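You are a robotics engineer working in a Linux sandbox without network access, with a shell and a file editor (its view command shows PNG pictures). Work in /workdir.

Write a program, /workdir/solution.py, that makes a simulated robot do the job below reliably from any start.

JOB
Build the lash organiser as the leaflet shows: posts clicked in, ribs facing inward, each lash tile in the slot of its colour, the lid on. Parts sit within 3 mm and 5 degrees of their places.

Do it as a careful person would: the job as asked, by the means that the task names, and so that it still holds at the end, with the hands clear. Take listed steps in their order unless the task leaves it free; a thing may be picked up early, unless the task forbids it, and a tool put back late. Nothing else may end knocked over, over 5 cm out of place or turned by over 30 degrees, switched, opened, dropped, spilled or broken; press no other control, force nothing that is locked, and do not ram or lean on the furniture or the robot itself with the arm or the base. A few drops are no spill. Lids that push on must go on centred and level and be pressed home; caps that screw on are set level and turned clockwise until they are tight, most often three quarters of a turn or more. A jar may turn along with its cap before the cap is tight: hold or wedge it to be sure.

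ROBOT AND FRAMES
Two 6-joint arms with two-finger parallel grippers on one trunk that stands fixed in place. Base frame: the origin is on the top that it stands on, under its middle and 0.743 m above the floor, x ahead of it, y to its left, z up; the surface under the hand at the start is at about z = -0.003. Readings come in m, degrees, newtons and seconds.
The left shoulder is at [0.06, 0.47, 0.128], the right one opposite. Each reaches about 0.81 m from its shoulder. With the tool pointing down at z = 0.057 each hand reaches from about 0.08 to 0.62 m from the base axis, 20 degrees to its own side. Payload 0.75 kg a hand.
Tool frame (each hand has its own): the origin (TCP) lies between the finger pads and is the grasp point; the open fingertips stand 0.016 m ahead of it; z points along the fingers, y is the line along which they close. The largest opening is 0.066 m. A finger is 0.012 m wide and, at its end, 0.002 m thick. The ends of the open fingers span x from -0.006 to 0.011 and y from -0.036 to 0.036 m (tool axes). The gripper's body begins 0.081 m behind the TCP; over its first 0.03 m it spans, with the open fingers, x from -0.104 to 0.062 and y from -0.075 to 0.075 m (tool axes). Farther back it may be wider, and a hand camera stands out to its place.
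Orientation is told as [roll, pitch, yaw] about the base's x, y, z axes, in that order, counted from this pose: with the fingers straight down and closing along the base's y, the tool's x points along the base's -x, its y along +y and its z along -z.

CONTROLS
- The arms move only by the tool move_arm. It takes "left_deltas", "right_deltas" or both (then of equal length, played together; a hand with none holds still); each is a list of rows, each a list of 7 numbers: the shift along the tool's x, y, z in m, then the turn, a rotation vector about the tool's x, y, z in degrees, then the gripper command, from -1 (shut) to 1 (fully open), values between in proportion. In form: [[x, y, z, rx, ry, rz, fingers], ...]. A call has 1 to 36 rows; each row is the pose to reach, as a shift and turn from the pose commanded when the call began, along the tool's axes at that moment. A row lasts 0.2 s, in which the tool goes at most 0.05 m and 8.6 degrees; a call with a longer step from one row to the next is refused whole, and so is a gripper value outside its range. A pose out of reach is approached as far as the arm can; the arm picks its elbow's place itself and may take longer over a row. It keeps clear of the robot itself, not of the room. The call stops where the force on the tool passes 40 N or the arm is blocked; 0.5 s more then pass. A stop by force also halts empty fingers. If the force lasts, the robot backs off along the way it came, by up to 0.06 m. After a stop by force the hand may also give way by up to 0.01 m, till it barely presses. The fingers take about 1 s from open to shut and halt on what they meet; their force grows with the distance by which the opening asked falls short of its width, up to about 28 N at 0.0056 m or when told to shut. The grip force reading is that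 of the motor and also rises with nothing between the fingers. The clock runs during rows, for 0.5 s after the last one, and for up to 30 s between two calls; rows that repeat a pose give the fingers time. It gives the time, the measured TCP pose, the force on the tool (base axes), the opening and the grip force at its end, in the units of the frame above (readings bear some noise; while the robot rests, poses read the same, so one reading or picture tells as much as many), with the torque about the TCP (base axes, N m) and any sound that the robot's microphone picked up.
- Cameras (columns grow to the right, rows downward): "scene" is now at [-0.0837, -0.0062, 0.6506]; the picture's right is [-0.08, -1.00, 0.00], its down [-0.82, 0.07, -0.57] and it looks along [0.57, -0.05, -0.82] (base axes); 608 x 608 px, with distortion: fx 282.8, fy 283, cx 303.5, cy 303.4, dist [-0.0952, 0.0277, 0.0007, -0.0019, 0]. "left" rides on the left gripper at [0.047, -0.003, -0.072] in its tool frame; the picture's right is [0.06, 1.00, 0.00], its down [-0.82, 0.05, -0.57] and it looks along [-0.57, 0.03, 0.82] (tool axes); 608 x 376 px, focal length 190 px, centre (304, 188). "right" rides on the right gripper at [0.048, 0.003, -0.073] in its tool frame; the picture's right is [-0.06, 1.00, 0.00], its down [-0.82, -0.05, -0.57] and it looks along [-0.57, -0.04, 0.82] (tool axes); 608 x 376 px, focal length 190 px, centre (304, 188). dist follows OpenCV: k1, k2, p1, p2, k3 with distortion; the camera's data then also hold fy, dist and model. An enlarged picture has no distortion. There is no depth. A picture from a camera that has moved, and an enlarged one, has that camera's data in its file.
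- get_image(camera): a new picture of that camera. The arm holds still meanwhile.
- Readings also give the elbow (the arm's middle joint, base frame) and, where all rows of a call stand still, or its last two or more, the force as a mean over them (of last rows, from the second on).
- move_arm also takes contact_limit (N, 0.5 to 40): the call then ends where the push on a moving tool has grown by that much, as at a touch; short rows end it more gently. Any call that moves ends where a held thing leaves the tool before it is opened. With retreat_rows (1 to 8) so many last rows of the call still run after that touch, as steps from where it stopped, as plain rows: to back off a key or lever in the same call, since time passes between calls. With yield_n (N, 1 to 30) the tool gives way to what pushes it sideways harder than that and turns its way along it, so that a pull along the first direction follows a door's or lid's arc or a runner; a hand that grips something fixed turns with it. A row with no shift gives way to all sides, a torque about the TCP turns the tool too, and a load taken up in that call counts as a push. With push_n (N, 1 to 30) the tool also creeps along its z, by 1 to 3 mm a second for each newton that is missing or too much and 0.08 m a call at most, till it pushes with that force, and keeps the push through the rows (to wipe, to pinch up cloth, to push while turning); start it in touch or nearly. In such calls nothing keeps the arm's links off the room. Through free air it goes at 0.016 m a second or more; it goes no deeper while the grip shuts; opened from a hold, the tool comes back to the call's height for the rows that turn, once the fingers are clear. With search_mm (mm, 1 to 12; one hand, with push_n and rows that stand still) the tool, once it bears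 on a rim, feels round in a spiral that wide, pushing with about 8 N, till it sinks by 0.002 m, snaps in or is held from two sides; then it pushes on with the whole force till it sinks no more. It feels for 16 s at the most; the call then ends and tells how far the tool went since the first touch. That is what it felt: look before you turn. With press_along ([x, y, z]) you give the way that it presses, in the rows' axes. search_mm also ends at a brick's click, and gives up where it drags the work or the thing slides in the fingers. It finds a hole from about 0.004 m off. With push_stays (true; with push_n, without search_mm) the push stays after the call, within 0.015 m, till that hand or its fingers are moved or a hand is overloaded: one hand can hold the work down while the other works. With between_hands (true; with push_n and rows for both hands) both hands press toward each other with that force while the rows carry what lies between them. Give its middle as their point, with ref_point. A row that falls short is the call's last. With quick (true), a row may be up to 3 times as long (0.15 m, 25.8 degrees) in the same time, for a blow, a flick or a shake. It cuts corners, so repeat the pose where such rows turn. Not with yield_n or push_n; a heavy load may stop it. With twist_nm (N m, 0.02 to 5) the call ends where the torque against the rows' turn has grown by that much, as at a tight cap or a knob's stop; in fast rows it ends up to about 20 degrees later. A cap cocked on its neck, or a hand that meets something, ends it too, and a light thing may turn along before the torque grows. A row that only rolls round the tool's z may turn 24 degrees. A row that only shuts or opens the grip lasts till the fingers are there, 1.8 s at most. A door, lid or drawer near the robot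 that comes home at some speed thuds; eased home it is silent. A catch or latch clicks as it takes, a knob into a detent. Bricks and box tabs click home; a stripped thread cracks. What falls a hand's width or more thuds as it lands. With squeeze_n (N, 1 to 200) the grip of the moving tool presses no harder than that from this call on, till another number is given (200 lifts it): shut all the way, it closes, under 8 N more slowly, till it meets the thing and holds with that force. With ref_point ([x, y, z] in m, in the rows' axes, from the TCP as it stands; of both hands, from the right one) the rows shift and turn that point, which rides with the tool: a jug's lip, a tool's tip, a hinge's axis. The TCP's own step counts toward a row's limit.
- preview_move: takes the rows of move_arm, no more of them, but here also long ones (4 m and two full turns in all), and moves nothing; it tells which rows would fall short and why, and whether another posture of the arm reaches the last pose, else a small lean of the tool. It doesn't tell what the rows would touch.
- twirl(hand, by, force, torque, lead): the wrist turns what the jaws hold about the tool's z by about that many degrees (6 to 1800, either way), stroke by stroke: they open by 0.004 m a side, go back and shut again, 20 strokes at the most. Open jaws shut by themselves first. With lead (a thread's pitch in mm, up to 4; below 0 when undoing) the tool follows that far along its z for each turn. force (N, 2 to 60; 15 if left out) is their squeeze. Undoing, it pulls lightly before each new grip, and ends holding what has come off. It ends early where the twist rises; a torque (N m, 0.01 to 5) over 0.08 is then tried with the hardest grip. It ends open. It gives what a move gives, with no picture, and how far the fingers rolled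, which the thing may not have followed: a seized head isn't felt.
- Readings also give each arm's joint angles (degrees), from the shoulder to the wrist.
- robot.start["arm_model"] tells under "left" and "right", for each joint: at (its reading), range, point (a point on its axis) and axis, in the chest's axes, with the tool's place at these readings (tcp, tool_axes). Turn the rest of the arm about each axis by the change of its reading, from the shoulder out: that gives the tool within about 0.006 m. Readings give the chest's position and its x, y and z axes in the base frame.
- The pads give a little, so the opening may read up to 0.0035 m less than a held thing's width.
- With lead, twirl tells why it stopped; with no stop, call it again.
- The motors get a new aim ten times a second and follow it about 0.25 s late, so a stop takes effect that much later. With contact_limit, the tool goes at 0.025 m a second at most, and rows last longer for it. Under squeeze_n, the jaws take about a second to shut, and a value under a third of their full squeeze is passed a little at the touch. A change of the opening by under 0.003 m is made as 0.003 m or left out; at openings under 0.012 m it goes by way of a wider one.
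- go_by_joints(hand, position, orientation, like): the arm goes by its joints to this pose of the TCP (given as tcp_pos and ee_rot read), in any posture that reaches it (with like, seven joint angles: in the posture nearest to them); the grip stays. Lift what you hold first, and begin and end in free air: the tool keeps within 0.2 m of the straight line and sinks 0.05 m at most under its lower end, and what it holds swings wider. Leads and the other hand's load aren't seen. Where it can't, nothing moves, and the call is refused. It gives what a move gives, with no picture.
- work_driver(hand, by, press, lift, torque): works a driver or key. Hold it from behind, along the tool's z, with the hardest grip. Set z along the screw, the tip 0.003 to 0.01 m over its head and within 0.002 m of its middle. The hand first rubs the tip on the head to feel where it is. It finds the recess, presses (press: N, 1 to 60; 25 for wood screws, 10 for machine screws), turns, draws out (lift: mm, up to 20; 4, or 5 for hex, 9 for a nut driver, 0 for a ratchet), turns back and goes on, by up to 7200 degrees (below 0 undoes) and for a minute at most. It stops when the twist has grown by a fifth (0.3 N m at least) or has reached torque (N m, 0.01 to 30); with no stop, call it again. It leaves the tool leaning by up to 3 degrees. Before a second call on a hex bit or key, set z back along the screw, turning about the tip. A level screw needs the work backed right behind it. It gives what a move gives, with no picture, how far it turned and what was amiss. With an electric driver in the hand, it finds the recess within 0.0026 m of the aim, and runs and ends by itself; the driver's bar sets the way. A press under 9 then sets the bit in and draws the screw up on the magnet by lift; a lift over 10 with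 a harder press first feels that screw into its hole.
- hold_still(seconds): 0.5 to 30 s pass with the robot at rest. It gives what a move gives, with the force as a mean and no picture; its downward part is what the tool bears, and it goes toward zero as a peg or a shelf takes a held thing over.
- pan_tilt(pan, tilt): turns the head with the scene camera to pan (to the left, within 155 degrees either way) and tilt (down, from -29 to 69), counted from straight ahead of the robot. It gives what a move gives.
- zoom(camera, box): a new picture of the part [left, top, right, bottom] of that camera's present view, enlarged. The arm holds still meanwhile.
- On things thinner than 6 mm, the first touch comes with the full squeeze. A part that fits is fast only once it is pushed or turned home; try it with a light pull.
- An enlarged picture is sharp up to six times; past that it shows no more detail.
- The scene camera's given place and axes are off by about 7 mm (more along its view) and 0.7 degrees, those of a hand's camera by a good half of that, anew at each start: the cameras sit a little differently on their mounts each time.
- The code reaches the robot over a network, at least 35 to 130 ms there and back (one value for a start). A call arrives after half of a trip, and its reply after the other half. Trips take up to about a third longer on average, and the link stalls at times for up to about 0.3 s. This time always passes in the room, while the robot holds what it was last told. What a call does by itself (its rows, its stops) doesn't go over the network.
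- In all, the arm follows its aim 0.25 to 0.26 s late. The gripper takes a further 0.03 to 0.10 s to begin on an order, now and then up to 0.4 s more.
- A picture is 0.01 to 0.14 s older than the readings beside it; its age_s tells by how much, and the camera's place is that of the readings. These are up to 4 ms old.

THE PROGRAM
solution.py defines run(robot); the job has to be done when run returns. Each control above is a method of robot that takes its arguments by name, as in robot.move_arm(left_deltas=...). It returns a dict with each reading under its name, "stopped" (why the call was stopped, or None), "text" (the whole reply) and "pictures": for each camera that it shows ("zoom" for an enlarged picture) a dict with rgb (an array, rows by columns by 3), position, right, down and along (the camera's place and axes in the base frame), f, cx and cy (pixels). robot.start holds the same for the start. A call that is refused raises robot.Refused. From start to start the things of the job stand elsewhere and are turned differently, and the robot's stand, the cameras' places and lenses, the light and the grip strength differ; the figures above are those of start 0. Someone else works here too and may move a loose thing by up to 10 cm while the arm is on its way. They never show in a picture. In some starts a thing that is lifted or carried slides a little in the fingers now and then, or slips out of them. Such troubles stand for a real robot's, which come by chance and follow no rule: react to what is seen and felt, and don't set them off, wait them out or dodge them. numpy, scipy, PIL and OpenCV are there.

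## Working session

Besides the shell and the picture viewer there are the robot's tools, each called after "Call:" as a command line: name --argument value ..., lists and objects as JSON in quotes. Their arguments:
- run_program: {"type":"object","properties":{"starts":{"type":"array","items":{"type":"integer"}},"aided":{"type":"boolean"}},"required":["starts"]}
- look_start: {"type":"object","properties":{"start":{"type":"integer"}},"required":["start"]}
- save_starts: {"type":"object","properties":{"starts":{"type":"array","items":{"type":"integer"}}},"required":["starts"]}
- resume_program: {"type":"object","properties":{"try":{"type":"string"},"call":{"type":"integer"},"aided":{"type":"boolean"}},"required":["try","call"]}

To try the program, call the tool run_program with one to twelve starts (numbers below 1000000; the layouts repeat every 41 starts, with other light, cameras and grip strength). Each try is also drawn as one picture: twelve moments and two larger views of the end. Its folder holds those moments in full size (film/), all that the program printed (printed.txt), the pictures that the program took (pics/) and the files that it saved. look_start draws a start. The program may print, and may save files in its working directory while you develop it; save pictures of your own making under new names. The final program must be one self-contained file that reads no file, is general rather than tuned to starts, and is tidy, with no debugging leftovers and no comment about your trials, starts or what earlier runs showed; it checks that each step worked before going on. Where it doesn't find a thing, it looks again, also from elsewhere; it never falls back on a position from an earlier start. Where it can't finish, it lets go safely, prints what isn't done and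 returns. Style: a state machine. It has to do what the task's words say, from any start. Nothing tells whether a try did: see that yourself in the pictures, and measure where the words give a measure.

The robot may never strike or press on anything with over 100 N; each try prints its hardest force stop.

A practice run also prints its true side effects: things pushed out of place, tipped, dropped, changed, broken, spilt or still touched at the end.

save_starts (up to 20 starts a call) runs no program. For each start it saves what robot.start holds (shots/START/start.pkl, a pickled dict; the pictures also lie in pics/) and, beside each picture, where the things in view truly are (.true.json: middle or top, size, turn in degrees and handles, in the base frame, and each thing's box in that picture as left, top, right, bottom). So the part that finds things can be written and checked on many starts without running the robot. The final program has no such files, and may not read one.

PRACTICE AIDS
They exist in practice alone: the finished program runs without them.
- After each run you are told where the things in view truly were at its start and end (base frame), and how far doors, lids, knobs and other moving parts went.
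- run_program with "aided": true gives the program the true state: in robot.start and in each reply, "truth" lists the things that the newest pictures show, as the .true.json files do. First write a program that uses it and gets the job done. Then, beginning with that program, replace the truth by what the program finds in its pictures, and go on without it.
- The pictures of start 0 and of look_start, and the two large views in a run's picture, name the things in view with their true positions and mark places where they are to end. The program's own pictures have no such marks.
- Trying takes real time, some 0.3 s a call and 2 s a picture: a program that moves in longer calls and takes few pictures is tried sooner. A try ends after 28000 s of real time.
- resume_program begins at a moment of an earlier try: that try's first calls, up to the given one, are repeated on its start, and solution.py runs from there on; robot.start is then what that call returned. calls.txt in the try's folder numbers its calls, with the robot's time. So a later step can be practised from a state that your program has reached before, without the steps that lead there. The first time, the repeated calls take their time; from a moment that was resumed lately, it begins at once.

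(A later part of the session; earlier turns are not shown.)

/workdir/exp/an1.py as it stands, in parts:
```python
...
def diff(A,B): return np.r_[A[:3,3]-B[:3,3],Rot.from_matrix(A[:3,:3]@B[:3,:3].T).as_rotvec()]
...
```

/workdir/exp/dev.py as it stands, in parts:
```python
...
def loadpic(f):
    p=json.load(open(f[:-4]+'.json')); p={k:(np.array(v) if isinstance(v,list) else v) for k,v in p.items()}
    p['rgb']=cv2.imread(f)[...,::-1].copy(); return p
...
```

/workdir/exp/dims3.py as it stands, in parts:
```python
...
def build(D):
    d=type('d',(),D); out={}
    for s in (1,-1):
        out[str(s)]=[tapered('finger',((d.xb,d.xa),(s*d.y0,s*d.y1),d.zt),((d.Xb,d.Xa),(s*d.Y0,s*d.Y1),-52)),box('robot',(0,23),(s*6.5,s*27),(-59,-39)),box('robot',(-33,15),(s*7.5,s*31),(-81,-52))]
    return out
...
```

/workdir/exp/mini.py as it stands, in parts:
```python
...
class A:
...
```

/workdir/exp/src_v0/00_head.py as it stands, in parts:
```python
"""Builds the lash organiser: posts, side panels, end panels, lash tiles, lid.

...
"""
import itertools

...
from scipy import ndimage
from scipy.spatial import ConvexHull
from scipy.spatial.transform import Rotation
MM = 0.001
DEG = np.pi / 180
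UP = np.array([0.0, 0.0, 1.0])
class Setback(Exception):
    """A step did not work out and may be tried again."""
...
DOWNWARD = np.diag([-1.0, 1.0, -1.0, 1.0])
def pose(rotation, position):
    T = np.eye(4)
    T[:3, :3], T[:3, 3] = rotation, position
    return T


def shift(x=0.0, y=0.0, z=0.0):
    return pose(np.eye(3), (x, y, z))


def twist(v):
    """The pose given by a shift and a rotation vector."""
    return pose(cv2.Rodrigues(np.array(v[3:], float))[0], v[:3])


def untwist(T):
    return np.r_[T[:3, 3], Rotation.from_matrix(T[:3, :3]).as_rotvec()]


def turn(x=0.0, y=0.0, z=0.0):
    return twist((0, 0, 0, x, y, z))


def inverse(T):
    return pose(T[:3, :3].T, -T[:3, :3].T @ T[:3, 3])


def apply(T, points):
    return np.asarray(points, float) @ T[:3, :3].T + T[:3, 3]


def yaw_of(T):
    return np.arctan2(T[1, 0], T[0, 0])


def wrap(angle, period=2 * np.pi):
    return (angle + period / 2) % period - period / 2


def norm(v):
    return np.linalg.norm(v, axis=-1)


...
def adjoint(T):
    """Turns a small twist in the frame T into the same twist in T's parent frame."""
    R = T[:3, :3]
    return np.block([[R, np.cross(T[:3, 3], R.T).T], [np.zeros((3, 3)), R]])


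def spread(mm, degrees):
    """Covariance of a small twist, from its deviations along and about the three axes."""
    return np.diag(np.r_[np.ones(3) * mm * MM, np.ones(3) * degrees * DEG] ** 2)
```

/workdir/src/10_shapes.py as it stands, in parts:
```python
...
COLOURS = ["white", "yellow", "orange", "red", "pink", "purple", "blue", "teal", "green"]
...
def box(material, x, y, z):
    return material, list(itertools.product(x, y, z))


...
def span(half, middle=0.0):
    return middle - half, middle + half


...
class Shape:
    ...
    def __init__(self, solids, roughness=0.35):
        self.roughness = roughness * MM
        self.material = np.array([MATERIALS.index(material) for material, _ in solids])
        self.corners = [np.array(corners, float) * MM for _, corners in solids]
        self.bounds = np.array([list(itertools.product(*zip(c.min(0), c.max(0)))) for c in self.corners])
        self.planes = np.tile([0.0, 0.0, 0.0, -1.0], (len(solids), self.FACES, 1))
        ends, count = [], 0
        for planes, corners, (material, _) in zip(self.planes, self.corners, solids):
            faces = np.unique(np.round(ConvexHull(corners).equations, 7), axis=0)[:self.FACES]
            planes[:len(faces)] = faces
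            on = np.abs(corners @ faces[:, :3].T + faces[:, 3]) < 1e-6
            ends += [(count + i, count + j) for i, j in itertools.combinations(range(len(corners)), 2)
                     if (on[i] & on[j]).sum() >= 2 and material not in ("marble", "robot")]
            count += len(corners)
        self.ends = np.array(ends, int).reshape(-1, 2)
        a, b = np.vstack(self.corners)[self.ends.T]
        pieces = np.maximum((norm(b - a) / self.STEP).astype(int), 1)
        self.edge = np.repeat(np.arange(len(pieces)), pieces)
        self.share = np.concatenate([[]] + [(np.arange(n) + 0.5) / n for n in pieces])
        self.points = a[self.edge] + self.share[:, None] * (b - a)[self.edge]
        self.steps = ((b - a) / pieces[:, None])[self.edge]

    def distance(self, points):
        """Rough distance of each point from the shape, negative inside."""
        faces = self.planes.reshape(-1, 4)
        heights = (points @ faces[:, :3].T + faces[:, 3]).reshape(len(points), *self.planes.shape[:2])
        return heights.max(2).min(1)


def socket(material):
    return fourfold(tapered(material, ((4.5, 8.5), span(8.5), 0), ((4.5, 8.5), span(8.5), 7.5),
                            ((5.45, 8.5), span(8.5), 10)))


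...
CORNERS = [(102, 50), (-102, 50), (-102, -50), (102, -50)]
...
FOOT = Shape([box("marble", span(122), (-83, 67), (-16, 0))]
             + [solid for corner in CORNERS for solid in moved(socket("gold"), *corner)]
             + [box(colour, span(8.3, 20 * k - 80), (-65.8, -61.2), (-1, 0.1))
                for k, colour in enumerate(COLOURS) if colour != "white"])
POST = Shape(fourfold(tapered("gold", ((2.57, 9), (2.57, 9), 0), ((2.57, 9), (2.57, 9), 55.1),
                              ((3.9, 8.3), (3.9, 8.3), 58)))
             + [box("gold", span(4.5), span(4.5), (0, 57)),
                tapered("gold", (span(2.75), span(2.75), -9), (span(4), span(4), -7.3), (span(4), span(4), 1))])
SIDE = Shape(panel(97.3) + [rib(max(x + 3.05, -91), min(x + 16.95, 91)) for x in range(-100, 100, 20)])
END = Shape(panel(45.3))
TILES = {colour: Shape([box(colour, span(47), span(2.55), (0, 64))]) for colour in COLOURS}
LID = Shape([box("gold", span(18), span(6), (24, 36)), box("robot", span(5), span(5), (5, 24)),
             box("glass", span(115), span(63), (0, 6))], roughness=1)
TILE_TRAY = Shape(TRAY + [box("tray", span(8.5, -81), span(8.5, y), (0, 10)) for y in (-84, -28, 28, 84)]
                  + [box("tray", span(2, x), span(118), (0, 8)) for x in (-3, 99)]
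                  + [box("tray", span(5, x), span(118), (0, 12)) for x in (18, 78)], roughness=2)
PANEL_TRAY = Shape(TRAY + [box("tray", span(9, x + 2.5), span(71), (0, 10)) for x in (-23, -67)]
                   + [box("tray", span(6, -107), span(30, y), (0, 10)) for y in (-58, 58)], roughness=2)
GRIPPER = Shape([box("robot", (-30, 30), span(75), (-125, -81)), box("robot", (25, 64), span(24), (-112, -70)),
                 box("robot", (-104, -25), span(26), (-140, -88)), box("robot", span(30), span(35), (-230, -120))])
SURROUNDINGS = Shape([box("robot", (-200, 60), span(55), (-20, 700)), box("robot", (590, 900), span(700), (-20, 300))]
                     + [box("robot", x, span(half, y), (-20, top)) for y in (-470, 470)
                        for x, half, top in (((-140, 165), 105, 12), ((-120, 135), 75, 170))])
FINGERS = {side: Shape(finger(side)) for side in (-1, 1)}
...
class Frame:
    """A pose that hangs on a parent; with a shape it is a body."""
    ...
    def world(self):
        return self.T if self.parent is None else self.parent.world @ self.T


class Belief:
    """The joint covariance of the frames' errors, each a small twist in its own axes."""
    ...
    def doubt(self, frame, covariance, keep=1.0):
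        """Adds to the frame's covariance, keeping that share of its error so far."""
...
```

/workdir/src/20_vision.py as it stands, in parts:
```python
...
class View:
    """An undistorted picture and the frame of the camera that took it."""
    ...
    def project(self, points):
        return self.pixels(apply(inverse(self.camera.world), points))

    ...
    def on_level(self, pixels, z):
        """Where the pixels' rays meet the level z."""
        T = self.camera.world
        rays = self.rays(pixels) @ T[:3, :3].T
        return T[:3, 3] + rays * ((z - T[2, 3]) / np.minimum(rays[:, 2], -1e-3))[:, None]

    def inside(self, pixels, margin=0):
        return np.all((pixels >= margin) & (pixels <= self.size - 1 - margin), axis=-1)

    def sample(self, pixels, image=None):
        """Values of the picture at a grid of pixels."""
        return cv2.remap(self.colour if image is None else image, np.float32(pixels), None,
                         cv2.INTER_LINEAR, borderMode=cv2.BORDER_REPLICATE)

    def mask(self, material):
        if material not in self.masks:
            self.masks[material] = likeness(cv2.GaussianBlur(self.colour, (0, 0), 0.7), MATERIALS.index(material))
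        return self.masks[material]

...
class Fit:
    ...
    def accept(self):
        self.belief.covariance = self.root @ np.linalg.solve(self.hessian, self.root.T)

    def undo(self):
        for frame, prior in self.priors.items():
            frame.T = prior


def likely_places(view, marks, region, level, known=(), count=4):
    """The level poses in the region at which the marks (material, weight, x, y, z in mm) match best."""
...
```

View /workdir/v/a.jpg

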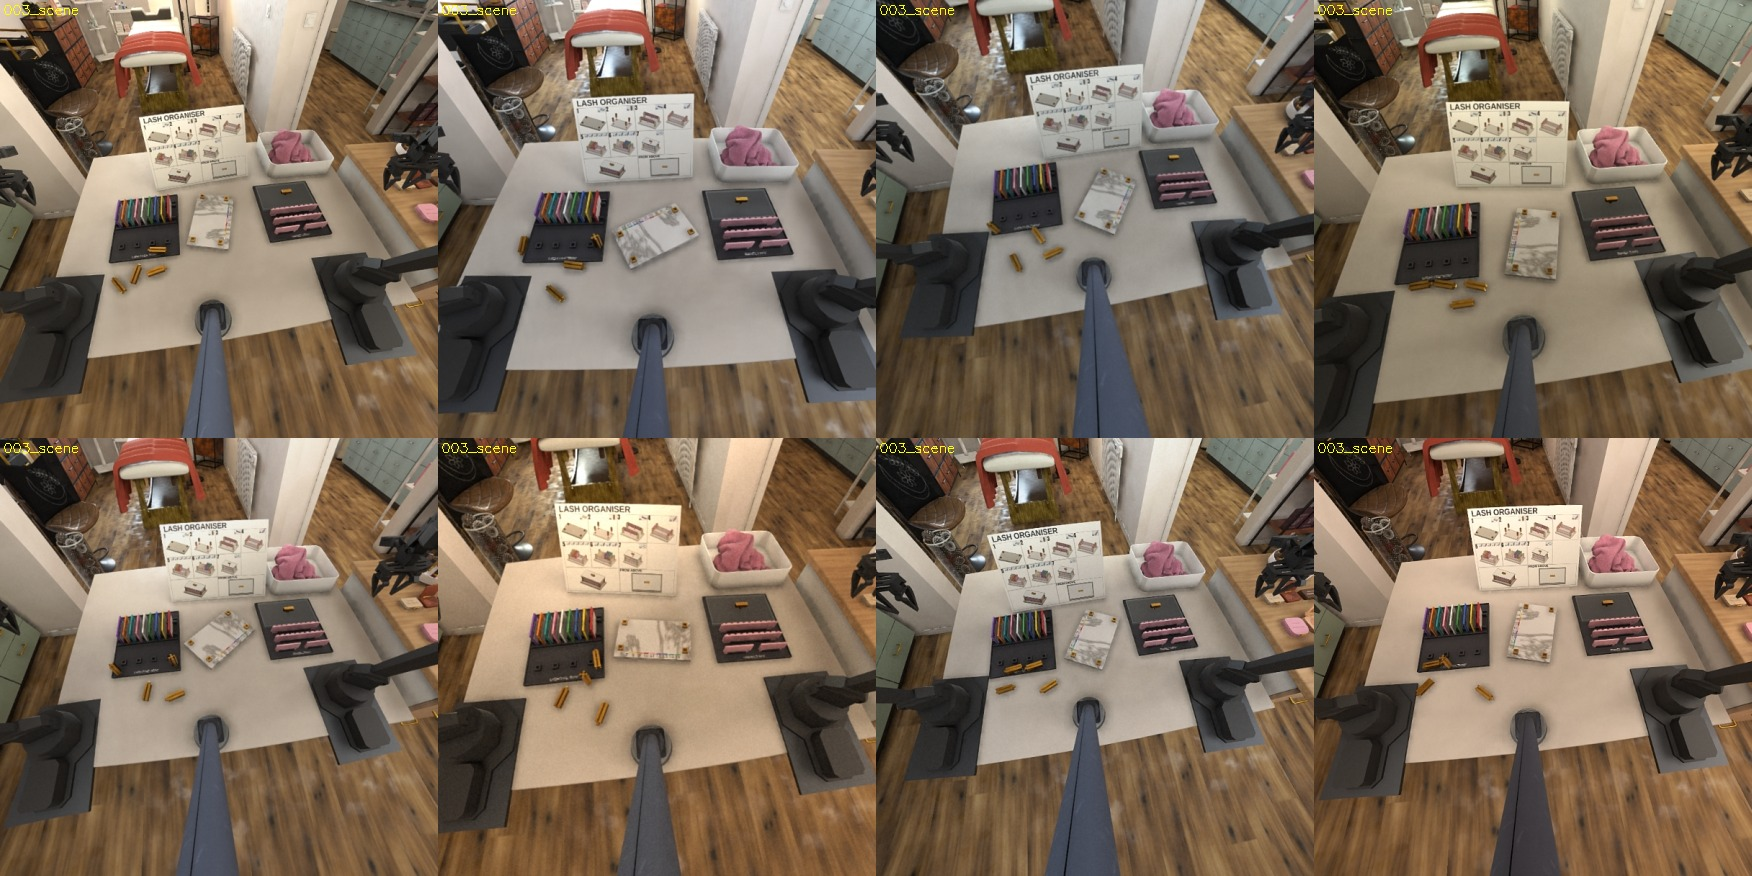

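```bash
cd /workdir && cat > src/30_arm.py <<'E'
# ---------------------------------------------------------------- the arms

class Arm:
    """One arm: its kinematics with their learned errors, and moves that allow for its friction."""

    UPPER, BEND, FORE, HAND = 0.30585, 11.23 * DEG, 0.3, 0.1997
    REACH, WIDEST = 0.587, 66 * MM
    LIMITS = np.array([[-170, -70, 6, -110, 15, -170], [170, 66, 160, 110, 122, 170]]) * DEG
    FRICTION = np.array([0.28, 0.63, 0.42, 0.15, 0.15, 0.3]) * DEG
    STIFFNESS = np.array([400, 400, 400, 100, 100, 30])

    def __init__(self, robot, name, belief):
        self.robot, self.name, self.belief = robot, name, belief
        self.side = 1 if name == "left" else -1
        self.shoulder = np.array([0.06, 0.47 * self.side, 0.128])
        frame = self.base = belief.doubt(Frame(shift(*self.shoulder)), spread([5, 5, 1.5], [0.3, 0.3, 0.7]))
        self.links, self.errors = [], []
        for axis, degrees in zip((2, 1, 1, 2, 1, 2), (0.1, 0.2, 0.35, 2.2, 1.6, 1.8)):
            self.links.append(Frame(np.eye(4), frame))
            frame = belief.doubt(Frame(np.eye(4), self.links[-1]), spread(0.25, 0.06 + degrees * np.eye(3)[axis]))
            self.errors.append(frame)
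        self.tool = belief.doubt(Frame(np.eye(4), frame, GRIPPER), spread(0.3, 0.1))
        self.fingers = {side: Frame(np.eye(4), self.tool, FINGERS[side]) for side in (-1, 1)}
        self.bodies = [self.tool, *self.fingers.values()]
        self.q, self.aim, self.asked, self.held = np.zeros(6), None, self.WIDEST, None
        self.lead = np.array([-self.FRICTION, self.FRICTION])
        self.read(robot.start)
        self.mount = inverse(self.reading) @ camera_pose(robot.start["pictures"][name])
        self.camera = belief.doubt(Frame(self.mount, self.tool), spread([3, 3, 5], 0.4))

    def link_poses(self, q):
        elbow = shift(self.UPPER * np.sin(self.BEND), 0, self.UPPER * np.cos(self.BEND))
        return [turn(z=q[0]), turn(y=q[1]), elbow @ turn(y=q[2]), shift(z=self.FORE) @ turn(z=q[3]),
                turn(y=q[4]), shift(z=self.HAND) @ turn(z=q[5])]

    def nominal(self, q):
        """The tool's pose as the motors would read it."""
        return functools.reduce(np.matmul, self.link_poses(q), shift(*self.shoulder))

    def actual(self, q):
        """The tool's pose with the errors learned so far."""
        links = [link @ error.T for link, error in zip(self.link_poses(q), self.errors)]
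        return functools.reduce(np.matmul, links, self.base.T) @ self.tool.T

    def jacobian(self, q, point):
        frames = list(itertools.accumulate(self.link_poses(q), np.matmul, initial=shift(*self.shoulder)))[1:]
        axes = np.array([T[:3, axis] for T, axis in zip(frames, (2, 1, 1, 2, 1, 2))])
        return np.c_[np.cross(axes, point - np.array(frames)[:, :3, 3]), axes].T

    def wrist(self, T):
        return T[..., :3, 3] - self.HAND * T[..., :3, 2] - self.shoulder

    def angles(self, T):
        """The joint angles at which the motors read this pose."""
        x, y, z = wrist = self.wrist(T)
        elbow = np.arccos(np.clip((wrist @ wrist - self.UPPER ** 2 - self.FORE ** 2)
                                  / (2 * self.UPPER * self.FORE), -1, 1))
        lean = np.arctan2(np.hypot(x, y), z) - np.arctan2(np.sin(elbow), self.UPPER / self.FORE + np.cos(elbow))
        M = turn(y=-lean - elbow) @ turn(z=-np.arctan2(y, x)) @ T
        return np.array([np.arctan2(y, x), lean - self.BEND, elbow + self.BEND, np.arctan2(M[1, 2], M[0, 2]),
                         np.arccos(np.clip(M[2, 2], -1, 1)), np.arctan2(M[2, 1], -M[2, 0])])

    def strain(self, T):
        """How awkward the pose is for the arm: 0 is easy, infinite is out of reach."""
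        q, stretch = self.angles(T), norm(self.wrist(T))
        margin = min((q - self.LIMITS[0]).min(), (self.LIMITS[1] - q).min())
        if stretch > self.REACH - 10 * MM or margin < 6 * DEG or norm(self.wrist(T)[:2]) < 0.13:
            return np.inf
        return max(0, (stretch - 0.53) / 0.04) ** 2 + max(0, 1 - margin / (25 * DEG)) ** 2 + 0.3 * q[3] ** 2

    def solve(self, T):
        """The joint angles that truly bring the tool to this pose."""
        q = self.angles(T)
        for _ in range(4):
            q = self.angles(self.nominal(q) @ inverse(self.actual(q)) @ T)
        if norm(self.wrist(self.nominal(q))) > self.REACH + 8 * MM or np.any((q < self.LIMITS[0] - 0.05)
                                                                             | (q > self.LIMITS[1] + 0.05)):
            raise Setback(f"out of the {self.name} arm's reach")
        return q

    def sag(self, q):
        """How far gravity pulls the joints past their aim."""
        levers = -self.jacobian(q, self.nominal(q)[:3, 3])[2]
        wrist = levers[1] - norm(self.wrist(self.nominal(q))[:2])
        return DEG * np.array([0, 4.49 * levers[1] - 3.39 * levers[2] + 0.52 * wrist,
                               1.83 * levers[2] - 1.35 * wrist, 2.2 * levers[3], 2.2 * levers[4], 0])

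    def note(self, reading):
        """Takes in a reading of the tool's pose."""
        q = self.angles(reading)
        keep = np.exp(-norm(q - self.q) / 0.5)
        self.tool.T = twist(keep * untwist(self.tool.T))
        self.belief.doubt(self.tool, (1 - keep ** 2) * spread(0.3, 0.1), keep)
        self.q, self.reading = q, reading
        for link, T in zip(self.links, self.link_poses(q)):
            link.T = T

    def read(self, reply):
        turned = Rotation.from_euler("xyz", reply[self.name + "_ee_rot"], degrees=True).as_matrix()
        self.note(pose(turned, reply[self.name + "_tcp_pos"]) @ DOWNWARD)
        self.opening, self.force = reply[self.name + "_opening"], np.array(reply[self.name + "_force"])
        self.clicked = "click" in reply["text"]
        for side, finger in self.fingers.items():
            finger.T = shift(y=side * self.opening / 2)

    def anchor(self):
        """Makes the commanded pose known, by asking for one outright."""
        angles = np.round(Rotation.from_matrix((self.reading @ DOWNWARD)[:3, :3]).as_euler("xyz", degrees=True), 1)
        position = np.round(self.reading[:3, 3] + 10 * MM * UP, 3)
        self.read(self.robot.go_by_joints(hand=self.name, position=position.tolist(), orientation=angles.tolist()))
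        self.aim = pose(Rotation.from_euler("xyz", angles, degrees=True).as_matrix(), position) @ DOWNWARD
        self.adrift = False

    def play(self, aims):
        """Commands these joint angles, a row each; False if the arm was stopped."""
        poses, last = [], self.aim
        for T in map(self.nominal, aims):
            step = untwist(inverse(last) @ T)
            count = int(max(norm(step[:3]) / 0.048, norm(step[3:]) / (8.3 * DEG))) + 1
            poses += [last @ twist(step * k / count) for k in range(1, count + 1)]
            last = T
        for first in range(0, len(poses), 36):
            chunk = poses[first:first + 36]
            rows = [[*(untwist(inverse(self.aim) @ T) / [1, 1, 1, DEG, DEG, DEG]).tolist(),
                     float(2 * self.asked / self.WIDEST - 1)] for T in chunk]
            reply = self.robot.move_arm(**{self.name + "_deltas": rows})
            self.read(reply)
            self.aim = chunk[-1]
            if reply["stopped"]:
                self.aim, self.adrift = self.reading, True
                return False
        return True

    def follow(self, path, learn=True):
        """Takes the joints along the path, aiming each ahead by its friction and sag."""
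        aims, last, heading = [], self.q, np.zeros(6)
        for q in path:
            moves = np.abs(q - last) > 0.06 * DEG
            heading, last = np.where(moves, np.sign(q - last), heading), np.where(moves, q, last)
            aims.append(q - self.sag(q) + self.lead.mean(0) + heading * (self.lead[1] - self.lead[0]) / 2)
        arrived = self.play(aims)
        if arrived and learn:
            miss = np.clip(path[-1] - self.q, -0.6 * DEG, 0.6 * DEG) * np.abs(heading)
            self.lead += miss * (0.14 + 0.07 * heading * [[-1], [1]])
        return arrived

    def line(self, T, step=6 * MM, learn=True):
        """Moves the tool straight to the pose."""
        start = self.tool.world
        way = untwist(inverse(start) @ T)
        count = int((norm(way[:3]) + 0.15 * norm(way[3:])) / step) + 2
        return self.follow([self.solve(start @ twist(way * share)) for share in eased(count)], learn)

    def rise(self, height):
        """Lifts the tool straight up, as far as the arm reaches."""
        wrist = self.wrist(self.reading)
        room = np.sqrt(max((self.REACH + 4 * MM) ** 2 - norm(wrist[:2]) ** 2, 0)) - wrist[2]
        return self.line(shift(z=max(min(height, room), 0)) @ self.tool.world, 8 * MM, learn=False)

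    def raised(self, q):
        """The posture that has the hand well above everything, turned as in q."""
        T = self.nominal(q)
        x, y, z = wrist = self.wrist(T)
        scale = np.clip(np.hypot(x, y), 0.22, 0.44) / np.hypot(x, y)
        lifted = self.angles(shift(*(np.array([x * scale, y * scale, max(z, 0.29)]) - wrist)) @ T)
        lifted[5] = q[5] + wrap(lifted[5] - q[5])
        return np.clip(lifted, *self.LIMITS)

    def travel(self, T):
        """Goes over everything to the pose, from free air to free air."""
        goal = self.solve(T)
        if np.abs(goal - self.q).max() < 2 * DEG:
            return
        if self.adrift:
            self.sweep([self.raised(self.q)])
            self.anchor()
        self.sweep([self.raised(self.q), self.raised(goal), goal])

    def sweep(self, corners):
        corners = np.array([self.q, *corners])
        rows = np.r_[0, np.cumsum(norm(np.diff(corners, axis=0) / DEG / [4, 3, 4, 7, 7, 7]))]
        places = eased(int(rows[-1]) + 3) * rows[-1]
        if not self.follow(np.transpose([np.interp(places, rows, joint) for joint in corners.T]), learn=False):
            raise Setback(f"the {self.name} arm was stopped on its way")

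    def grip(self, opening):
        """Sets the fingers and waits till they rest."""
        self.asked = min(opening, self.WIDEST)
        for _ in range(3):
            before = self.opening
            self.follow([self.q] * 5)
            if min(abs(self.opening - self.asked), abs(self.opening - before)) < 1 * MM:
                break

    def poise(self, T, point, height, tolerance):
        """Comes to rest so that dipping the shoulder by about that height brings the tool to the pose.

        Every move lands a little off and the big joints stick, so the last millimetres are made
        by the wrist alone, judged at the point (tool axes) that has to fit.
        """
        hover = self.solve(T)
        hover[1] += height / self.jacobian(hover, apply(T, point))[2, 1]
        for attempt in range(24):
            tool = self.tool.world
            miss = np.r_[apply(T, point) - apply(tool, point), untwist(T @ inverse(tool))[3:]]
            J = self.jacobian(self.q, apply(self.reading, point))
            change = np.zeros(6)
            change[[1, 3, 4, 5]] = np.linalg.solve(J[[0, 1, 2, 5]][:, [1, 3, 4, 5]], miss[[0, 1, 2, 5]])
            above, tilt = -change[1] * J[2, 1], norm((miss - J @ change)[3:5])
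            change[1] = 0
            allowance = 1 + attempt / 12
            if not 0.4 * height < above < height + 3 * MM or tilt > 0.8 * DEG * allowance:
                self.line(self.actual(hover))
            elif norm(J @ change * [1, 1, 0, 0, 0, 0.05]) > tolerance * allowance:
                self.follow([self.q + 0.8 * change])
            else:
                return above
        raise Setback(f"the {self.name} hand does not settle")

    def dip(self, depth, point):
        """Lowers the point (tool axes) by the shoulder alone, the other joints holding still."""
        change = -depth / self.jacobian(self.q, apply(self.reading, point))[2, 1] * np.eye(6)[1]
        return self.follow([self.q + change * share for share in eased(int(depth / (2 * MM)) + 2)], learn=False)

    def press(self, point, most):
        """Pushes straight down at the point (tool axes), harder and harder, till a click or that force."""
        q = self.q
        give = -self.jacobian(q, apply(self.reading, point))[2] / self.STIFFNESS
        rest = q - self.sag(q) + self.lead.mean(0)
        push, more = 0.0, 0.6 * most
        while more > 1.5 and push < 1.7 * most:
            if not self.play([rest + give * (push + more * share) for share in eased(5)]) or self.clicked:
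                break
            push, more = push + more, min(most - self.force[2], 0.3 * most)
        clicked = self.clicked
        self.follow([self.q] * 2)
        return clicked


E
python3 - <<'E'
s=open('/workdir/src/00_head.py').read()
s=s.replace('import itertools','import functools\nimport itertools').replace('from scipy.spatial import','from scipy.optimize import linear_sum_assignment\nfrom scipy.spatial import')
s+='''def eased(count):
    """Shares of a way, up to 1, in steps that are shorter at both ends."""
    steps = np.minimum(np.minimum(np.arange(1, count + 1), np.arange(count, 0, -1) - 0.4), 3)
    return np.cumsum(steps) / steps.sum()


def camera_pose(picture):
    u, _, vt = np.linalg.svd(np.c_[picture["right"], picture["down"], picture["along"]])
    return pose(u @ vt, picture["position"])


'''
open('/workdir/src/00_head.py','w').write(s)
E
cat > /tmp/t.py <<'E'
exec(open('/workdir/exp/dev.py').read())
class R: start=pickle.load(open('shots/0/start.pkl','rb'))
b=Belief(); A={h:Arm(R,h,b) for h in ('left','right')}
print(A['left'].q/DEG,A['right'].q/DEG, A['left'].sag(A['left'].q)/DEG)
def wr(x,y,z,yaws,tilts): return np.array([apply(shift(x*MM,y*MM,z*MM)@turn(z=a*DEG)@DOWNWARD@turn(y=t*DEG),[0,0,-0.212]) for a in yaws for t in tilts])
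for tm in (20,30):
  need=[('left',wr(x,y,10+45+25,[0,90],[-50,50])) for x,y in CORNERS]+[('right',wr(0,y,68+30+15,[0],[-tm,0,tm])) for y in (-50,50)]+[('right',wr(x,0,68+30+15,[90],[-tm,0,tm])) for x in (-102,102)]+[('left',wr(x,0,42+52+15,[90],[-tm,0,tm])) for x in (-80,80)]+[('right',wr(0,0,68+30+15,[0],[-tm,0,tm]))]
  for yaw in (-60,-40,-20,0,20,40,60,90):
    print(tm,yaw,' | '.join(' '.join('%3d'%(1000*max(norm(apply(shift(x,y,.012)@turn(z=yaw*DEG),w)-A[h].shoulder).min() for h,w in need)) for y in (-.08,-.05,-.02,.01)) for x in (.2,.24,.28,.32)))
E
python3 /tmp/t.py
```

```text
[-50.4    9.9   69.38   0.03 101.99 -50.19] [52.97 20.93 64.79  0.16 95.55 52.38] [ 0.    0.81  0.54 -0.   -0.01  0.  ]
20 -60 660 633 607 582 | 675 650 624 599 | 693 668 643 619 | 713 688 664 641
20 -40 629 603 578 559 | 646 621 596 576 | 665 640 616 596 | 685 662 639 617
20 -20 594 569 558 584 | 612 587 572 599 | 631 607 584 609 | 652 629 606 621
20 0 559 534 541 569 | 576 552 547 575 | 595 572 557 584 | 616 593 571 595
20 20 545 517 529 553 | 550 527 550 573 | 562 551 572 595 | 582 577 597 618
20 40 579 551 565 590 | 583 562 585 609 | 589 585 607 630 | 598 609 630 653
20 60 615 586 595 621 | 618 590 613 638 | 624 610 634 658 | 633 629 655 679
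20 90 662 633 605 617 | 667 639 611 623 | 674 647 619 631 | 684 657 630 642
30 -60 652 626 601 576 | 670 644 620 596 | 689 665 641 617 | 710 687 664 641
30 -40 611 586 561 547 | 630 606 582 566 | 651 627 604 588 | 673 650 628 612
30 -20 568 543 557 582 | 586 562 571 599 | 607 584 579 607 | 630 607 590 617
30 0 526 504 532 560 | 543 519 536 564 | 564 540 543 571 | 586 564 553 580
30 20 510 482 505 528 | 513 506 527 549 | 526 531 552 573 | 547 559 578 599
30 40 549 527 550 574 | 551 550 572 595 | 556 574 596 618 | 581 600 621 642
30 60 593 565 590 614 | 595 586 610 634 | 599 609 632 655 | 606 629 655 678
30 90 655 626 597 610 | 658 629 601 613 | 664 635 607 619 | 672 644 616 628
```

```bash
cd /workdir && cat > src/40_parts.py <<'E'
# ---------------------------------------------------------------- the parts and their seats

PADS = np.array([3, 0, 12]) * MM


def grips(points, tilts, turns):
    """Tool poses in a part's frame, each with a cost: pads at a point (mm), leaning by a tilt (degrees)."""
    return [(shift(*np.array(point) * MM) @ turn(z=2 * np.pi * k / turns) @ DOWNWARD @ turn(y=tilt * DEG)
             @ shift(*-PADS), 0.3 * number + cost)
            for number, point in enumerate(points) for tilt, cost in tilts.items() for k in range(turns)]


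@dataclass(eq=False)
class Kind:
    hand: str
    thickness: float  # between the pads
    turns: int        # ways in which it fits its seat
    grips: list
    tip: float        # height, in the part, of what enters first
    entry: float      # height over the seat at which it enters
    lift: float       # lift that takes it clear of its neighbours


PLATE_TILTS = {-20: 0, -10: 0.2, -30: 0.3, 0: 0.5, -38: 1, 12: 1.2, 25: 1.5}
KINDS = {
    "post": Kind("left", 18 * MM, 4, grips([(0, 0, 42), (0, 0, 33), (0, 0, 50), (0, 0, 25)],
                                           {-52: 0, -60: 0.5, -44: 0.6, -30: 0.3, 45: 2}, 4), -9 * MM, 9 * MM, 50 * MM),
    "side panel": Kind("right", 9 * MM, 1, grips([(10, 2.5, 28), (-10, 2.5, 28)], PLATE_TILTS, 2),
                       11 * MM, 57 * MM, 60 * MM),
    "end panel": Kind("right", 4 * MM, 2, grips([(0, 0, 28)], PLATE_TILTS, 2), 11 * MM, 57 * MM, 60 * MM),
    "tile": Kind("left", 5 * MM, 2, grips([(0, 0, 53)], PLATE_TILTS, 2), 0, 42 * MM, 78 * MM),
    "lid": Kind("right", 12 * MM, 2, grips([(0, 0, 30)], PLATE_TILTS, 2), 0, 4 * MM, 60 * MM),
}


class Part(Frame):
    def __init__(self, name, shape):
        super().__init__(np.eye(4), None, shape, name)
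        self.kind = KINDS["tile" if name.endswith("tile") else name]
        self.failures = 0


class Seat:
    """A place on the foot for a part of that name."""

    def __init__(self, name, x, y, z, yaw=0):
        self.name, self.T, self.part = name, shift(x * MM, y * MM, z * MM) @ turn(z=yaw * DEG), None

    def ways(self, part):
        """The poses on the foot in which the part fits."""
        return [self.T @ turn(z=2 * np.pi * k / part.kind.turns) for k in range(part.kind.turns)]

    def miss(self, part, foot):
        """The part's shift and turn from this seat."""
        misses = [untwist(inverse(foot.world @ way) @ part.world) for way in self.ways(part)]
        return min(misses, key=lambda miss: norm(miss[3:]))


def leaflet():
    """All seats, in the order in which the leaflet fills them."""
    return ([Seat("post", x, y, 10) for x, y in CORNERS]
            + [Seat("side panel", 0, 50, 0, 180), Seat("side panel", 0, -50, 0)]
            + [Seat("end panel", x, 0, 0, 90) for x in (-102, 102)]
            + [Seat(colour + " tile", 20 * k - 80, 0, 0, 90) for k, colour in enumerate(COLOURS)]
            + [Seat("lid", 0, 0, 64)])


def marks(material, weight, xs, ys, z):
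    return [(material, weight / len(xs) / len(ys), x, y, z) for x in xs for y in ys]


TRAY_MARKS = (marks("tray", 1, (-128, -60, 0, 128), (-115, 115), 6) + marks("tray", 0.5, (-128, -40), (-60, 0, 60), 6)
              + marks("tray", -0.5, (-100, 0, 100), (-138, 138), 6) + marks("tray", -0.5, (-150, 150), (-90, 0, 90), 6))
FOOT_MARKS = ([mark for x, y in CORNERS for mark in marks("gold", 1, span(6, x), span(6, y), 24)
               + marks("gold", -1, span(20, x), span(20, y), 16)]
              + [(colour, 0.3, 20 * k - 80, -63.5, 16) for k, colour in enumerate(COLOURS)]
              + marks("marble", 0.5, (-70, 0, 70), (-40, 40), 16))
LYING_POST = shift(-24.5 * MM, 0, 9 * MM) @ turn(y=np.pi / 2)

# The ways in which a loose part can rest: marks to find it by, and the poses that these may stand for.
RESTS = {
    "post": [(marks("gold", 1, (-26, -13, 0, 13, 26), (-6, 6), 12) + marks("gold", -0.4, (-20, 0, 20), (-19, 19), 12)
              + marks("gold", -0.2, (-43, 43), (0,), 12), [LYING_POST, turn(z=np.pi) @ LYING_POST]),
             ([mark for z in (18, 34, 50, 66) for mark in marks("gold", 1, (-6, 6), (-6, 6), z)],
              [shift(z=11 * MM) @ turn(z=yaw) for yaw in (0, 0.52, 1.05)]
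              + [shift(z=60 * MM) @ turn(z=yaw) @ turn(x=np.pi) for yaw in (0, 0.52, 1.05)])],
}


E
cat > src/50_bench.py <<'E'
# ---------------------------------------------------------------- the bench

def region_points(region, z=0.0):
    return np.array(list(itertools.product(*region, [z])))


def table_grey(picture):
    """The colour that the bare table has in this camera."""
    view = View(picture, Frame(camera_pose(picture)), 1.0)
    pixels = view.project(region_points((np.arange(0.08, 0.5, 0.01), np.arange(-0.4, 0.4, 0.01))))
    colours = view.sample(pixels[view.inside(pixels)][None])[0]
    colours = colours[np.ptp(colours, axis=1) < 0.35 * colours.max(1)]
    grey = np.median(colours[colours.max(1) > 0.7 * np.percentile(colours.max(1), 92)], axis=0)
    return grey.mean() * (grey / grey.mean()) ** 0.7


class Bench:
    """Where everything is believed to be, and the looks that keep that up to date."""

    LEFT, MIDDLE, RIGHT = ((-0.06, 0.36), (0.04, 0.46)), ((0.1, 0.52), (-0.24, 0.18)), ((0.08, 0.56), (-0.56, -0.12))

    def __init__(self, robot):
        self.robot, self.belief = robot, Belief()
        self.lenses = robot.start["pictures"]
        self.greys = {name: table_grey(picture) for name, picture in self.lenses.items()}
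        self.arms = {name: Arm(robot, name, self.belief) for name in ("left", "right")}
        self.cameras = {name: arm.camera for name, arm in self.arms.items()}
        self.cameras["scene"] = self.belief.doubt(Frame(camera_pose(self.lenses["scene"])), spread([5, 5, 9], 0.6))
        self.table = self.belief.doubt(Frame(shift(z=-5 * MM)), spread([0, 0, 4], 0))
        self.foot = Frame(np.eye(4), None, FOOT, "foot")
        self.trays = {"left": Frame(np.eye(4), None, TILE_TRAY, "tile tray"),
                      "right": Frame(np.eye(4), None, PANEL_TRAY, "panel tray")}
        self.seats = leaflet()
        shapes = {"post": POST, "side panel": SIDE, "end panel": END, "lid": LID, **TILES}
        self.parts = [Part(seat.name, shapes[seat.name]) for seat in self.seats]

    @property
    def level(self):
        return self.table.T[2, 3]

    def things(self, *left_out):
        """The things whose place is known."""
        return [thing for thing in (self.foot, *self.trays.values(), *self.parts)
                if thing.parent is not None and thing not in left_out]

    def bodies(self):
        return self.things() + [body for arm in self.arms.values() for body in arm.bodies]

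    def loose(self, name):
        return [part for part in self.parts if part.name == name and part.parent in (self.table, *self.trays.values())]

    def other(self, arm):
        return self.arms["right" if arm.name == "left" else "left"]

    def view(self, name, points=None):
        """A new picture from that camera, enlarged to show the points."""
        if points is None:
            picture = self.robot.get_image(camera=name)["pictures"][name]
        else:
            lens = self.lenses[name]
            size = np.array(lens["rgb"].shape[1::-1])
            local = apply(inverse(self.cameras[name].world), points)
            flat = np.clip(local[:, :2] / np.maximum(local[:, 2:], 0.01), -1.6, 1.6)
            k1, k2 = lens.get("dist", (0, 0))[:2]
            squared = norm(flat)[:, None] ** 2
            pixels = lens["f"] * flat * (1 + k1 * squared + k2 * squared ** 2) + [lens["cx"], lens["cy"]]
            half = size * np.clip((np.ptp(pixels, axis=0) / size).max() * 1.12, 1 / 6, 1) / 2
            middle = np.clip((pixels.min(0) + pixels.max(0)) / 2, half, size - half)
            corners = np.rint(np.r_[middle - half, middle + half]).astype(int).tolist()
            picture = self.robot.zoom(camera=name, box=corners)["pictures"]["zoom"]
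        if name in self.arms:
            self.arms[name].note(camera_pose(picture) @ inverse(self.arms[name].mount))
        return View(picture, self.cameras[name], self.greys[name])

    def confirm(self, views, *wanted, starts=80):
        """Updates the belief from the views, if they show the wanted things about where they should be."""
        for thing in self.things(*self.trays.values()):
            self.belief.doubt(thing, spread([0.15, 0.15, 0], [0, 0, 0.05]) if thing is self.foot else spread(0.1, 0.1))
        fit = Fit(views, self.bodies(), self.things(), self.belief, starts)
        if all(fit.support(thing) > 0.45 for thing in wanted) and (wanted or fit.support() > 0.45):
            fit.accept()
            return True
        fit.undo()
        return False

    def locate(self, thing, views, poses, doubt):
        """Puts the thing on the table at whichever of the poses the views bear out best, if any."""
        thing.parent, results = self.table, []
        for T in poses:
            thing.T = inverse(self.table.T) @ T
            camera = Belief([(thing, doubt)])
            fit = Fit(views, self.bodies(), [thing], camera, 100)
            results.append((fit.support(), fit.score, thing.T))
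        support, _, T = max(results, key=lambda result: result[0] ** 2 * result[1], default=(0, 0, None))
        if support > 0.5:
            self.belief.place(thing, T, self.table, doubt)
        else:
            thing.parent = None
        return thing.parent is not None

    def locate_level(self, thing, view, poses, height):
        """Like locate, for a thing that stands level at that height over the table."""
        if not self.locate(thing, [view], [T @ shift(z=height) for T in poses], spread([5, 5, 8], [0.6, 0.6, 3])):
            return False
        place = view.on_level(view.project(thing.world[:3, 3]), self.level + height)[0]
        self.belief.place(thing, shift(*place[:2], height) @ turn(z=yaw_of(thing.T)), self.table,
                          spread([10, 10, 0.2], [0.02, 0.02, 2]))
        if not self.confirm([view], thing, starts=10):
            thing.parent = None
        return thing.parent is not None

    def find_foot(self):
        self.foot.parent = None
        view = self.view("scene", region_points(((0.06, 0.58), (-0.32, 0.24))))
        region = (0.12, 0.5), (-0.24, 0.16)
        for T in likely_places(view, FOOT_MARKS, region, self.level, self.things(), count=3):
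            near = self.view("scene", apply(T, FOOT.outline))
            if self.locate_level(self.foot, near, [T, T @ turn(z=np.pi)], 16 * MM):
                return
        raise Setback("the foot is not in sight")

    def find_tray(self, name):
        tray, side = self.trays[name], self.arms[name].side
        view = self.view("scene", region_points(((0.08, 0.62), span(0.3, 0.3 * side))))
        places = likely_places(view, TRAY_MARKS, ((0.2, 0.5), span(0.2, 0.3 * side)), self.level, count=2)
        places = [shift(*T[:3, 3]) @ turn(z=wrap(yaw_of(T), np.pi / 2)) for T in places]
        if not self.locate_level(tray, view, places, 6 * MM):
            raise Setback(f"the {tray.name} is not in sight")

    def take_stock(self, name):
        """Sees which parts stand in that tray's holders."""
        tray = self.trays[name]
        view = self.view("scene", apply(tray.world, region_points((span(0.14), span(0.13)), 30 * MM)))
        if name == "left":
            parts = [part for part in self.parts if part.kind is KINDS["tile"]]
            holders = [shift(48 * MM, 24 * MM * k) for k in range(-4, 5)]
            top = region_points((np.linspace(-0.04, 0.04, 9), [0]), 62 * MM)
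            pixels = np.array([view.project(apply(tray.world @ T, top)) for T in holders])
            match = np.array([view.sample(pixels, view.mask(colour)).mean(1) for colour in COLOURS])
            holders = [holders[k] for k in linear_sum_assignment(-match)[1]]
        else:
            parts = [part for part in self.parts if part.kind.hand == "right"]
            holders = [shift(x * MM, y * MM) @ turn(z=-np.pi / 2)
                       for x, y in ((-67, 0), (-23, 0), (-107, 58), (-107, -58), (69, 0))]
        stock = [(part, T) for part, T in zip(parts, holders) if part.parent is None]
        for part, T in stock:
            self.belief.place(part, T, tray, spread([1, 0.7, 0.4], [0.1 if part.name == "lid" else 1, 0.1, 0.4]))
        fit = Fit([view], self.bodies(), self.things(), self.belief)
        fit.accept()
        for part, _ in stock:
            if fit.support(part) < 0.3:
                part.parent = None

    def find_loose(self, name, region):
        """Searches the region for the missing parts of that name."""
        view = self.view("scene", region_points(region, 20 * MM))
        for part in [part for part in self.parts if part.name == name and part.parent is None]:
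            poses = [T @ rest for signs, rests in RESTS[name]
                     for T in likely_places(view, signs, region, self.level, self.things(), count=2) for rest in rests]
            if not self.locate(part, [view], poses, about(part.shape.centre, spread(4, 6))):
                return

    def learn_mount(self, arm, views):
        """Finds from the fingers' outlines how the camera sits on the hand."""
        fit = Fit(views, arm.bodies, arm.fingers.values(), self.belief, 200)
        if fit.support() > 0.5:
            fit.accept()
        else:
            fit.undo()

    def clearance(self, T, opening, *left_out):
        """The least distance of a gripper at this pose from the table and the things on it."""
        hand = [(T, GRIPPER)] + [(T @ shift(y=side * opening / 2), FINGERS[side]) for side in (-1, 1)]
        others = [(thing.world, thing.shape) for thing in self.things(*left_out)] + [(np.eye(4), SURROUNDINGS)]
        lowest = min(apply(A, shape.outline)[:, 2].min() for A, shape in hand) - self.level
        return min([lowest] + [separation(*own, *other) for own in hand for other in others])


E
python3 - <<'E'
s=open('/workdir/src/00_head.py').read()
s=s.replace('import itertools\n','import itertools\nfrom dataclasses import dataclass\n')
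s=s.replace('def eased(','''def about(point, covariance):
    """The covariance of a twist whose turns are about that point rather than the origin."""
    return adjoint(shift(*point)) @ covariance @ adjoint(shift(*point)).T


def eased(''')
open('/workdir/src/00_head.py','w').write(s)
s=open('/workdir/src/10_shapes.py').read()
a=s.index('        ends, count = [], 0'); b=s.index('    def distance(')
s=s[:a]+'''        ends, sharp, count = [], [], 0
        for planes, corners, (material, _) in zip(self.planes, self.corners, solids):
            faces = np.unique(np.round(ConvexHull(corners).equations, 7), axis=0)[:self.FACES]
            planes[:len(faces)] = faces
            on = np.abs(corners @ faces[:, :3].T + faces[:, 3]) < 1e-6
            ends += [(count + i, count + j) for i, j in itertools.combinations(range(len(corners)), 2)
                     if (on[i] & on[j]).sum() >= 2]
            sharp += [material not in ("marble", "robot")] * (len(ends) - len(sharp))
            count += len(corners)
        edges = np.vstack(self.corners)[np.array(ends)]
        self.outline = np.vstack([np.linspace(a, b, 2 + int(norm(b - a) / (5 * MM))) for a, b in edges])
        self.centre, self.half = (edges.max((0, 1)) + edges.min((0, 1))) / 2, np.ptp(edges, axis=(0, 1)) / 2
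        self.ends = np.array(ends)[sharp]
        a, b = np.vstack(self.corners)[self.ends.T]
        pieces = np.maximum((norm(b - a) / self.STEP).astype(int), 1)
        self.edge = np.repeat(np.arange(len(pieces)), pieces)
        self.share = np.concatenate([[]] + [(np.arange(n) + 0.5) / n for n in pieces])
        self.points = a[self.edge] + self.share[:, None] * (b - a)[self.edge]
        self.steps = ((b - a) / pieces[:, None])[self.edge]

    def distance(self, points):
        """Rough least distance of the points from the shape, up to 2 cm; negative if one is inside."""
        points = points[np.all(np.abs(points - self.centre) < self.half + 0.02, axis=1)]
        faces = self.planes.reshape(-1, 4)
        heights = (points @ faces[:, :3].T + faces[:, 3]).reshape(len(points), *self.planes.shape[:2])
        return heights.max(2).min(initial=0.02)


def separation(A, one, B, other):
    """Rough distance between two shapes at these poses."""
    T = inverse(A) @ B
    return min(one.distance(apply(T, other.outline)), other.distance(apply(inverse(T), one.outline)))


'''+s[s.index('def socket('):]
s=s.replace('TILES = {colour: Shape','TILES = {colour + " tile": Shape')
open('/workdir/src/10_shapes.py','w').write(s)
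E
cat > src/60_plans.py <<'E'
# ---------------------------------------------------------------- planning

def raised(T, height):
    return shift(z=height) @ T


def hover_height(kind):
    return kind.entry + max(kind.tip, 0) + 12 * MM


def best_way(bench, arm, part, seat, grip):
    """The strain and the pose on the foot with which the part, so gripped, is best put into its seat."""
    options = []
    for way in seat.ways(part):
        T = bench.foot.world @ way @ grip
        options.append((max(arm.strain(T), arm.strain(raised(T, hover_height(part.kind)))), way))
    for strain, way in sorted(options, key=lambda option: option[0]):
        if strain < np.inf and bench.clearance(bench.foot.world @ way @ grip, part.kind.thickness + 4 * MM, part) > 0:
            return strain, way
    return np.inf, None


def pick_strain(arm, part, T):
    """Strain of taking the part with the tool at T; the fingers have to close level and point down."""
    if T[2, 2] > -0.55 or abs(T[2, 1]) > 0.6:
        return np.inf
    return max(arm.strain(T), arm.strain(raised(T, part.kind.lift - 10 * MM)))


def best_opening(bench, part, T):
    """The opening that leaves the most room around the fingers, and that room."""
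    rooms = [(min(bench.clearance(T, part.kind.thickness + 2 * gap, part), gap), gap) for gap in (6 * MM, 4 * MM, 2.5 * MM)]
    room, gap = max(rooms)
    return part.kind.thickness + 2 * gap, room


def plan_pick(bench, arm, part, options, onward):
    """The cheapest of the grips, as (cost, grip, opening); onward(grip) is the cost of what follows."""
    best = np.inf, None, None
    options = [(cost + pick_strain(arm, part, part.world @ grip), grip) for grip, cost in options]
    for cost, grip in sorted(options, key=lambda option: option[0]):
        if cost < best[0]:
            cost += onward(grip)
        if cost < best[0]:
            opening, room = best_opening(bench, part, part.world @ grip)
            cost += 2 * max(2 - room / MM, 0) ** 2
        if cost < best[0]:
            best = cost, grip, opening
    return best


def stretch(bench, x, y, yaw):
    """How far from its shoulder a wrist has to go to fill the open seats, for each place of the foot."""
    place, heading, worst = np.asarray(x + 1j * y)[..., None], np.exp(1j * np.asarray(yaw))[..., None], 0
    for seat, part in zip(bench.seats, bench.parts):
        if seat.part is None:
            arm = bench.arms[part.kind.hand]
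            tools = np.array([seat.T @ grip for grip, cost in part.kind.grips if cost <= 0.5])
            wrists = arm.wrist(raised(tools, bench.foot.world[2, 3] + hover_height(part.kind))) + arm.shoulder * [1, 1, 0]
            flat = np.abs(place + heading * (wrists[:, 0] + 1j * wrists[:, 1]) - complex(*arm.shoulder[:2]))
            worst = np.maximum(worst, np.hypot(flat, wrists[:, 2]).min(-1))
    return worst


def plan_drag(bench, holding=None):
    """The arm, the socket and the foot's poses along the stroke that best brings the foot within reach.

    A slab that is pulled by one point turns by (r x v) / (r^2 + c^2), where c is the radius of its friction.
    """
    step, friction_radius = 12 * MM, 0.12
    T = bench.foot.world
    obstacles = np.vstack([apply(thing.world, thing.shape.outline) for thing in bench.things(bench.foot)
                           if thing.parent is bench.table] + [SURROUNDINGS.outline])
    obstacles = np.unique(np.round((obstacles[:, 0] + 1j * obstacles[:, 1]) / (8 * MM))) * 8 * MM
    obstacles = np.complex64(obstacles[np.abs(obstacles - 0.3) < 0.32])
    lengths = step * np.arange(24)
    moves = step * np.exp(1j * (np.arange(0, 360, 15)[:, None, None] * DEG + np.linspace(-8, 8, 5)[:, None] * lengths))
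    moves = moves.reshape(-1, len(lengths)) * (lengths > 0)
    best = np.inf, None
    for corner in CORNERS:
        lever = complex(*corner) * MM
        sockets = complex(*T[:2, 3]) + lever * np.exp(1j * yaw_of(T)) + np.cumsum(moves, axis=1)
        yaws = np.full(moves.shape, yaw_of(T))
        for k in range(1, len(lengths)):
            moment = (np.conj(lever * np.exp(1j * yaws[:, k - 1])) * moves[:, k]).imag
            yaws[:, k] = yaws[:, k - 1] + moment / (abs(lever) ** 2 + friction_radius ** 2)
        places = sockets - lever * np.exp(1j * yaws)
        local = (obstacles - np.complex64(places)[..., None]) * np.complex64(np.exp(-1j * yaws))[..., None]
        room = np.maximum(np.abs(local.real) - 122 * MM, np.abs(local.imag + 8 * MM) - 75 * MM).min(2)
        cost = (10 * np.maximum(stretch(bench, places.real, places.imag, yaws) - 0.535, 0) + 0.5 * lengths
                + 3 * np.maximum(0.025 - room, 0) + 5 * np.maximum(0.235 - places.real, 0))
        for arm in bench.arms.values():
            possible = (np.abs(sockets - complex(*arm.shoulder[:2])) < 0.55) & (room > min(8 * MM, room[0, 0] - MM))
            possible = np.logical_and.accumulate(possible, axis=1) & (lengths > 0)
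            costs = np.where(possible, cost + 0.08 * (holding != (arm, corner)), np.inf)
            i, j = np.unravel_index(costs.argmin(), costs.shape)
            if costs[i, j] < best[0]:
                stroke = [shift(place.real, place.imag, T[2, 3]) @ turn(z=yaw)
                          for place, yaw in zip(places[i, :j + 1], yaws[i, :j + 1])]
                best = costs[i, j], (arm, corner, stroke)
    if best[1] is None:
        raise Setback("the foot cannot be brought within reach")
    return best[1]


E
cat > src/70_job.py <<'E'
# ---------------------------------------------------------------- the state machine

class Job:
    """Each state is a method that does one step, checks it and returns the next state."""

    def __init__(self, robot):
        self.robot, self.bench = robot, Bench(robot)
        self.belief = self.bench.belief
        self.arm = self.part = self.seat = self.grip = self.opening = self.way = None
        self.setbacks = self.attempts = self.drags = 0

    def run(self, state=None):
        state = state or self.begin
        while state is not None:
            try:
                state = self.step(state)
            except (Setback, self.robot.Refused) as trouble:
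                print(f"{state.__name__}: {trouble}")
                state = None

    def step(self, state):
        return state()

    # Places for a hand that has nothing to do.

    def stand_aside(self, arm):
        arm.travel(shift(0.3, 0.58 * arm.side, 0.23) @ DOWNWARD)

    def watch(self, arm):
        """Holds the hand's camera so that it sees the foot between the open fingers."""
        foot = self.bench.foot.world[:3, 3]
        place = np.array([0.34, foot[1] + 0.31 * arm.side, 0.18])
        arm.asked = arm.WIDEST
        arm.travel(shift(*place) @ turn(z=np.arctan2(*(foot - place)[1::-1])) @ DOWNWARD @ turn(y=-8 * DEG))

    # Getting to know the bench.

    def begin(self):
        for arm in self.bench.arms.values():
            arm.anchor()
        return self.survey

    def survey(self):
        bench = self.bench
        for arm in bench.arms.values():
            self.stand_aside(arm)
        for name in bench.trays:
            bench.find_tray(name)
        bench.find_foot()
        for name in bench.trays:
            bench.take_stock(name)
        bench.find_loose("post", bench.LEFT)
        return self.calibrate

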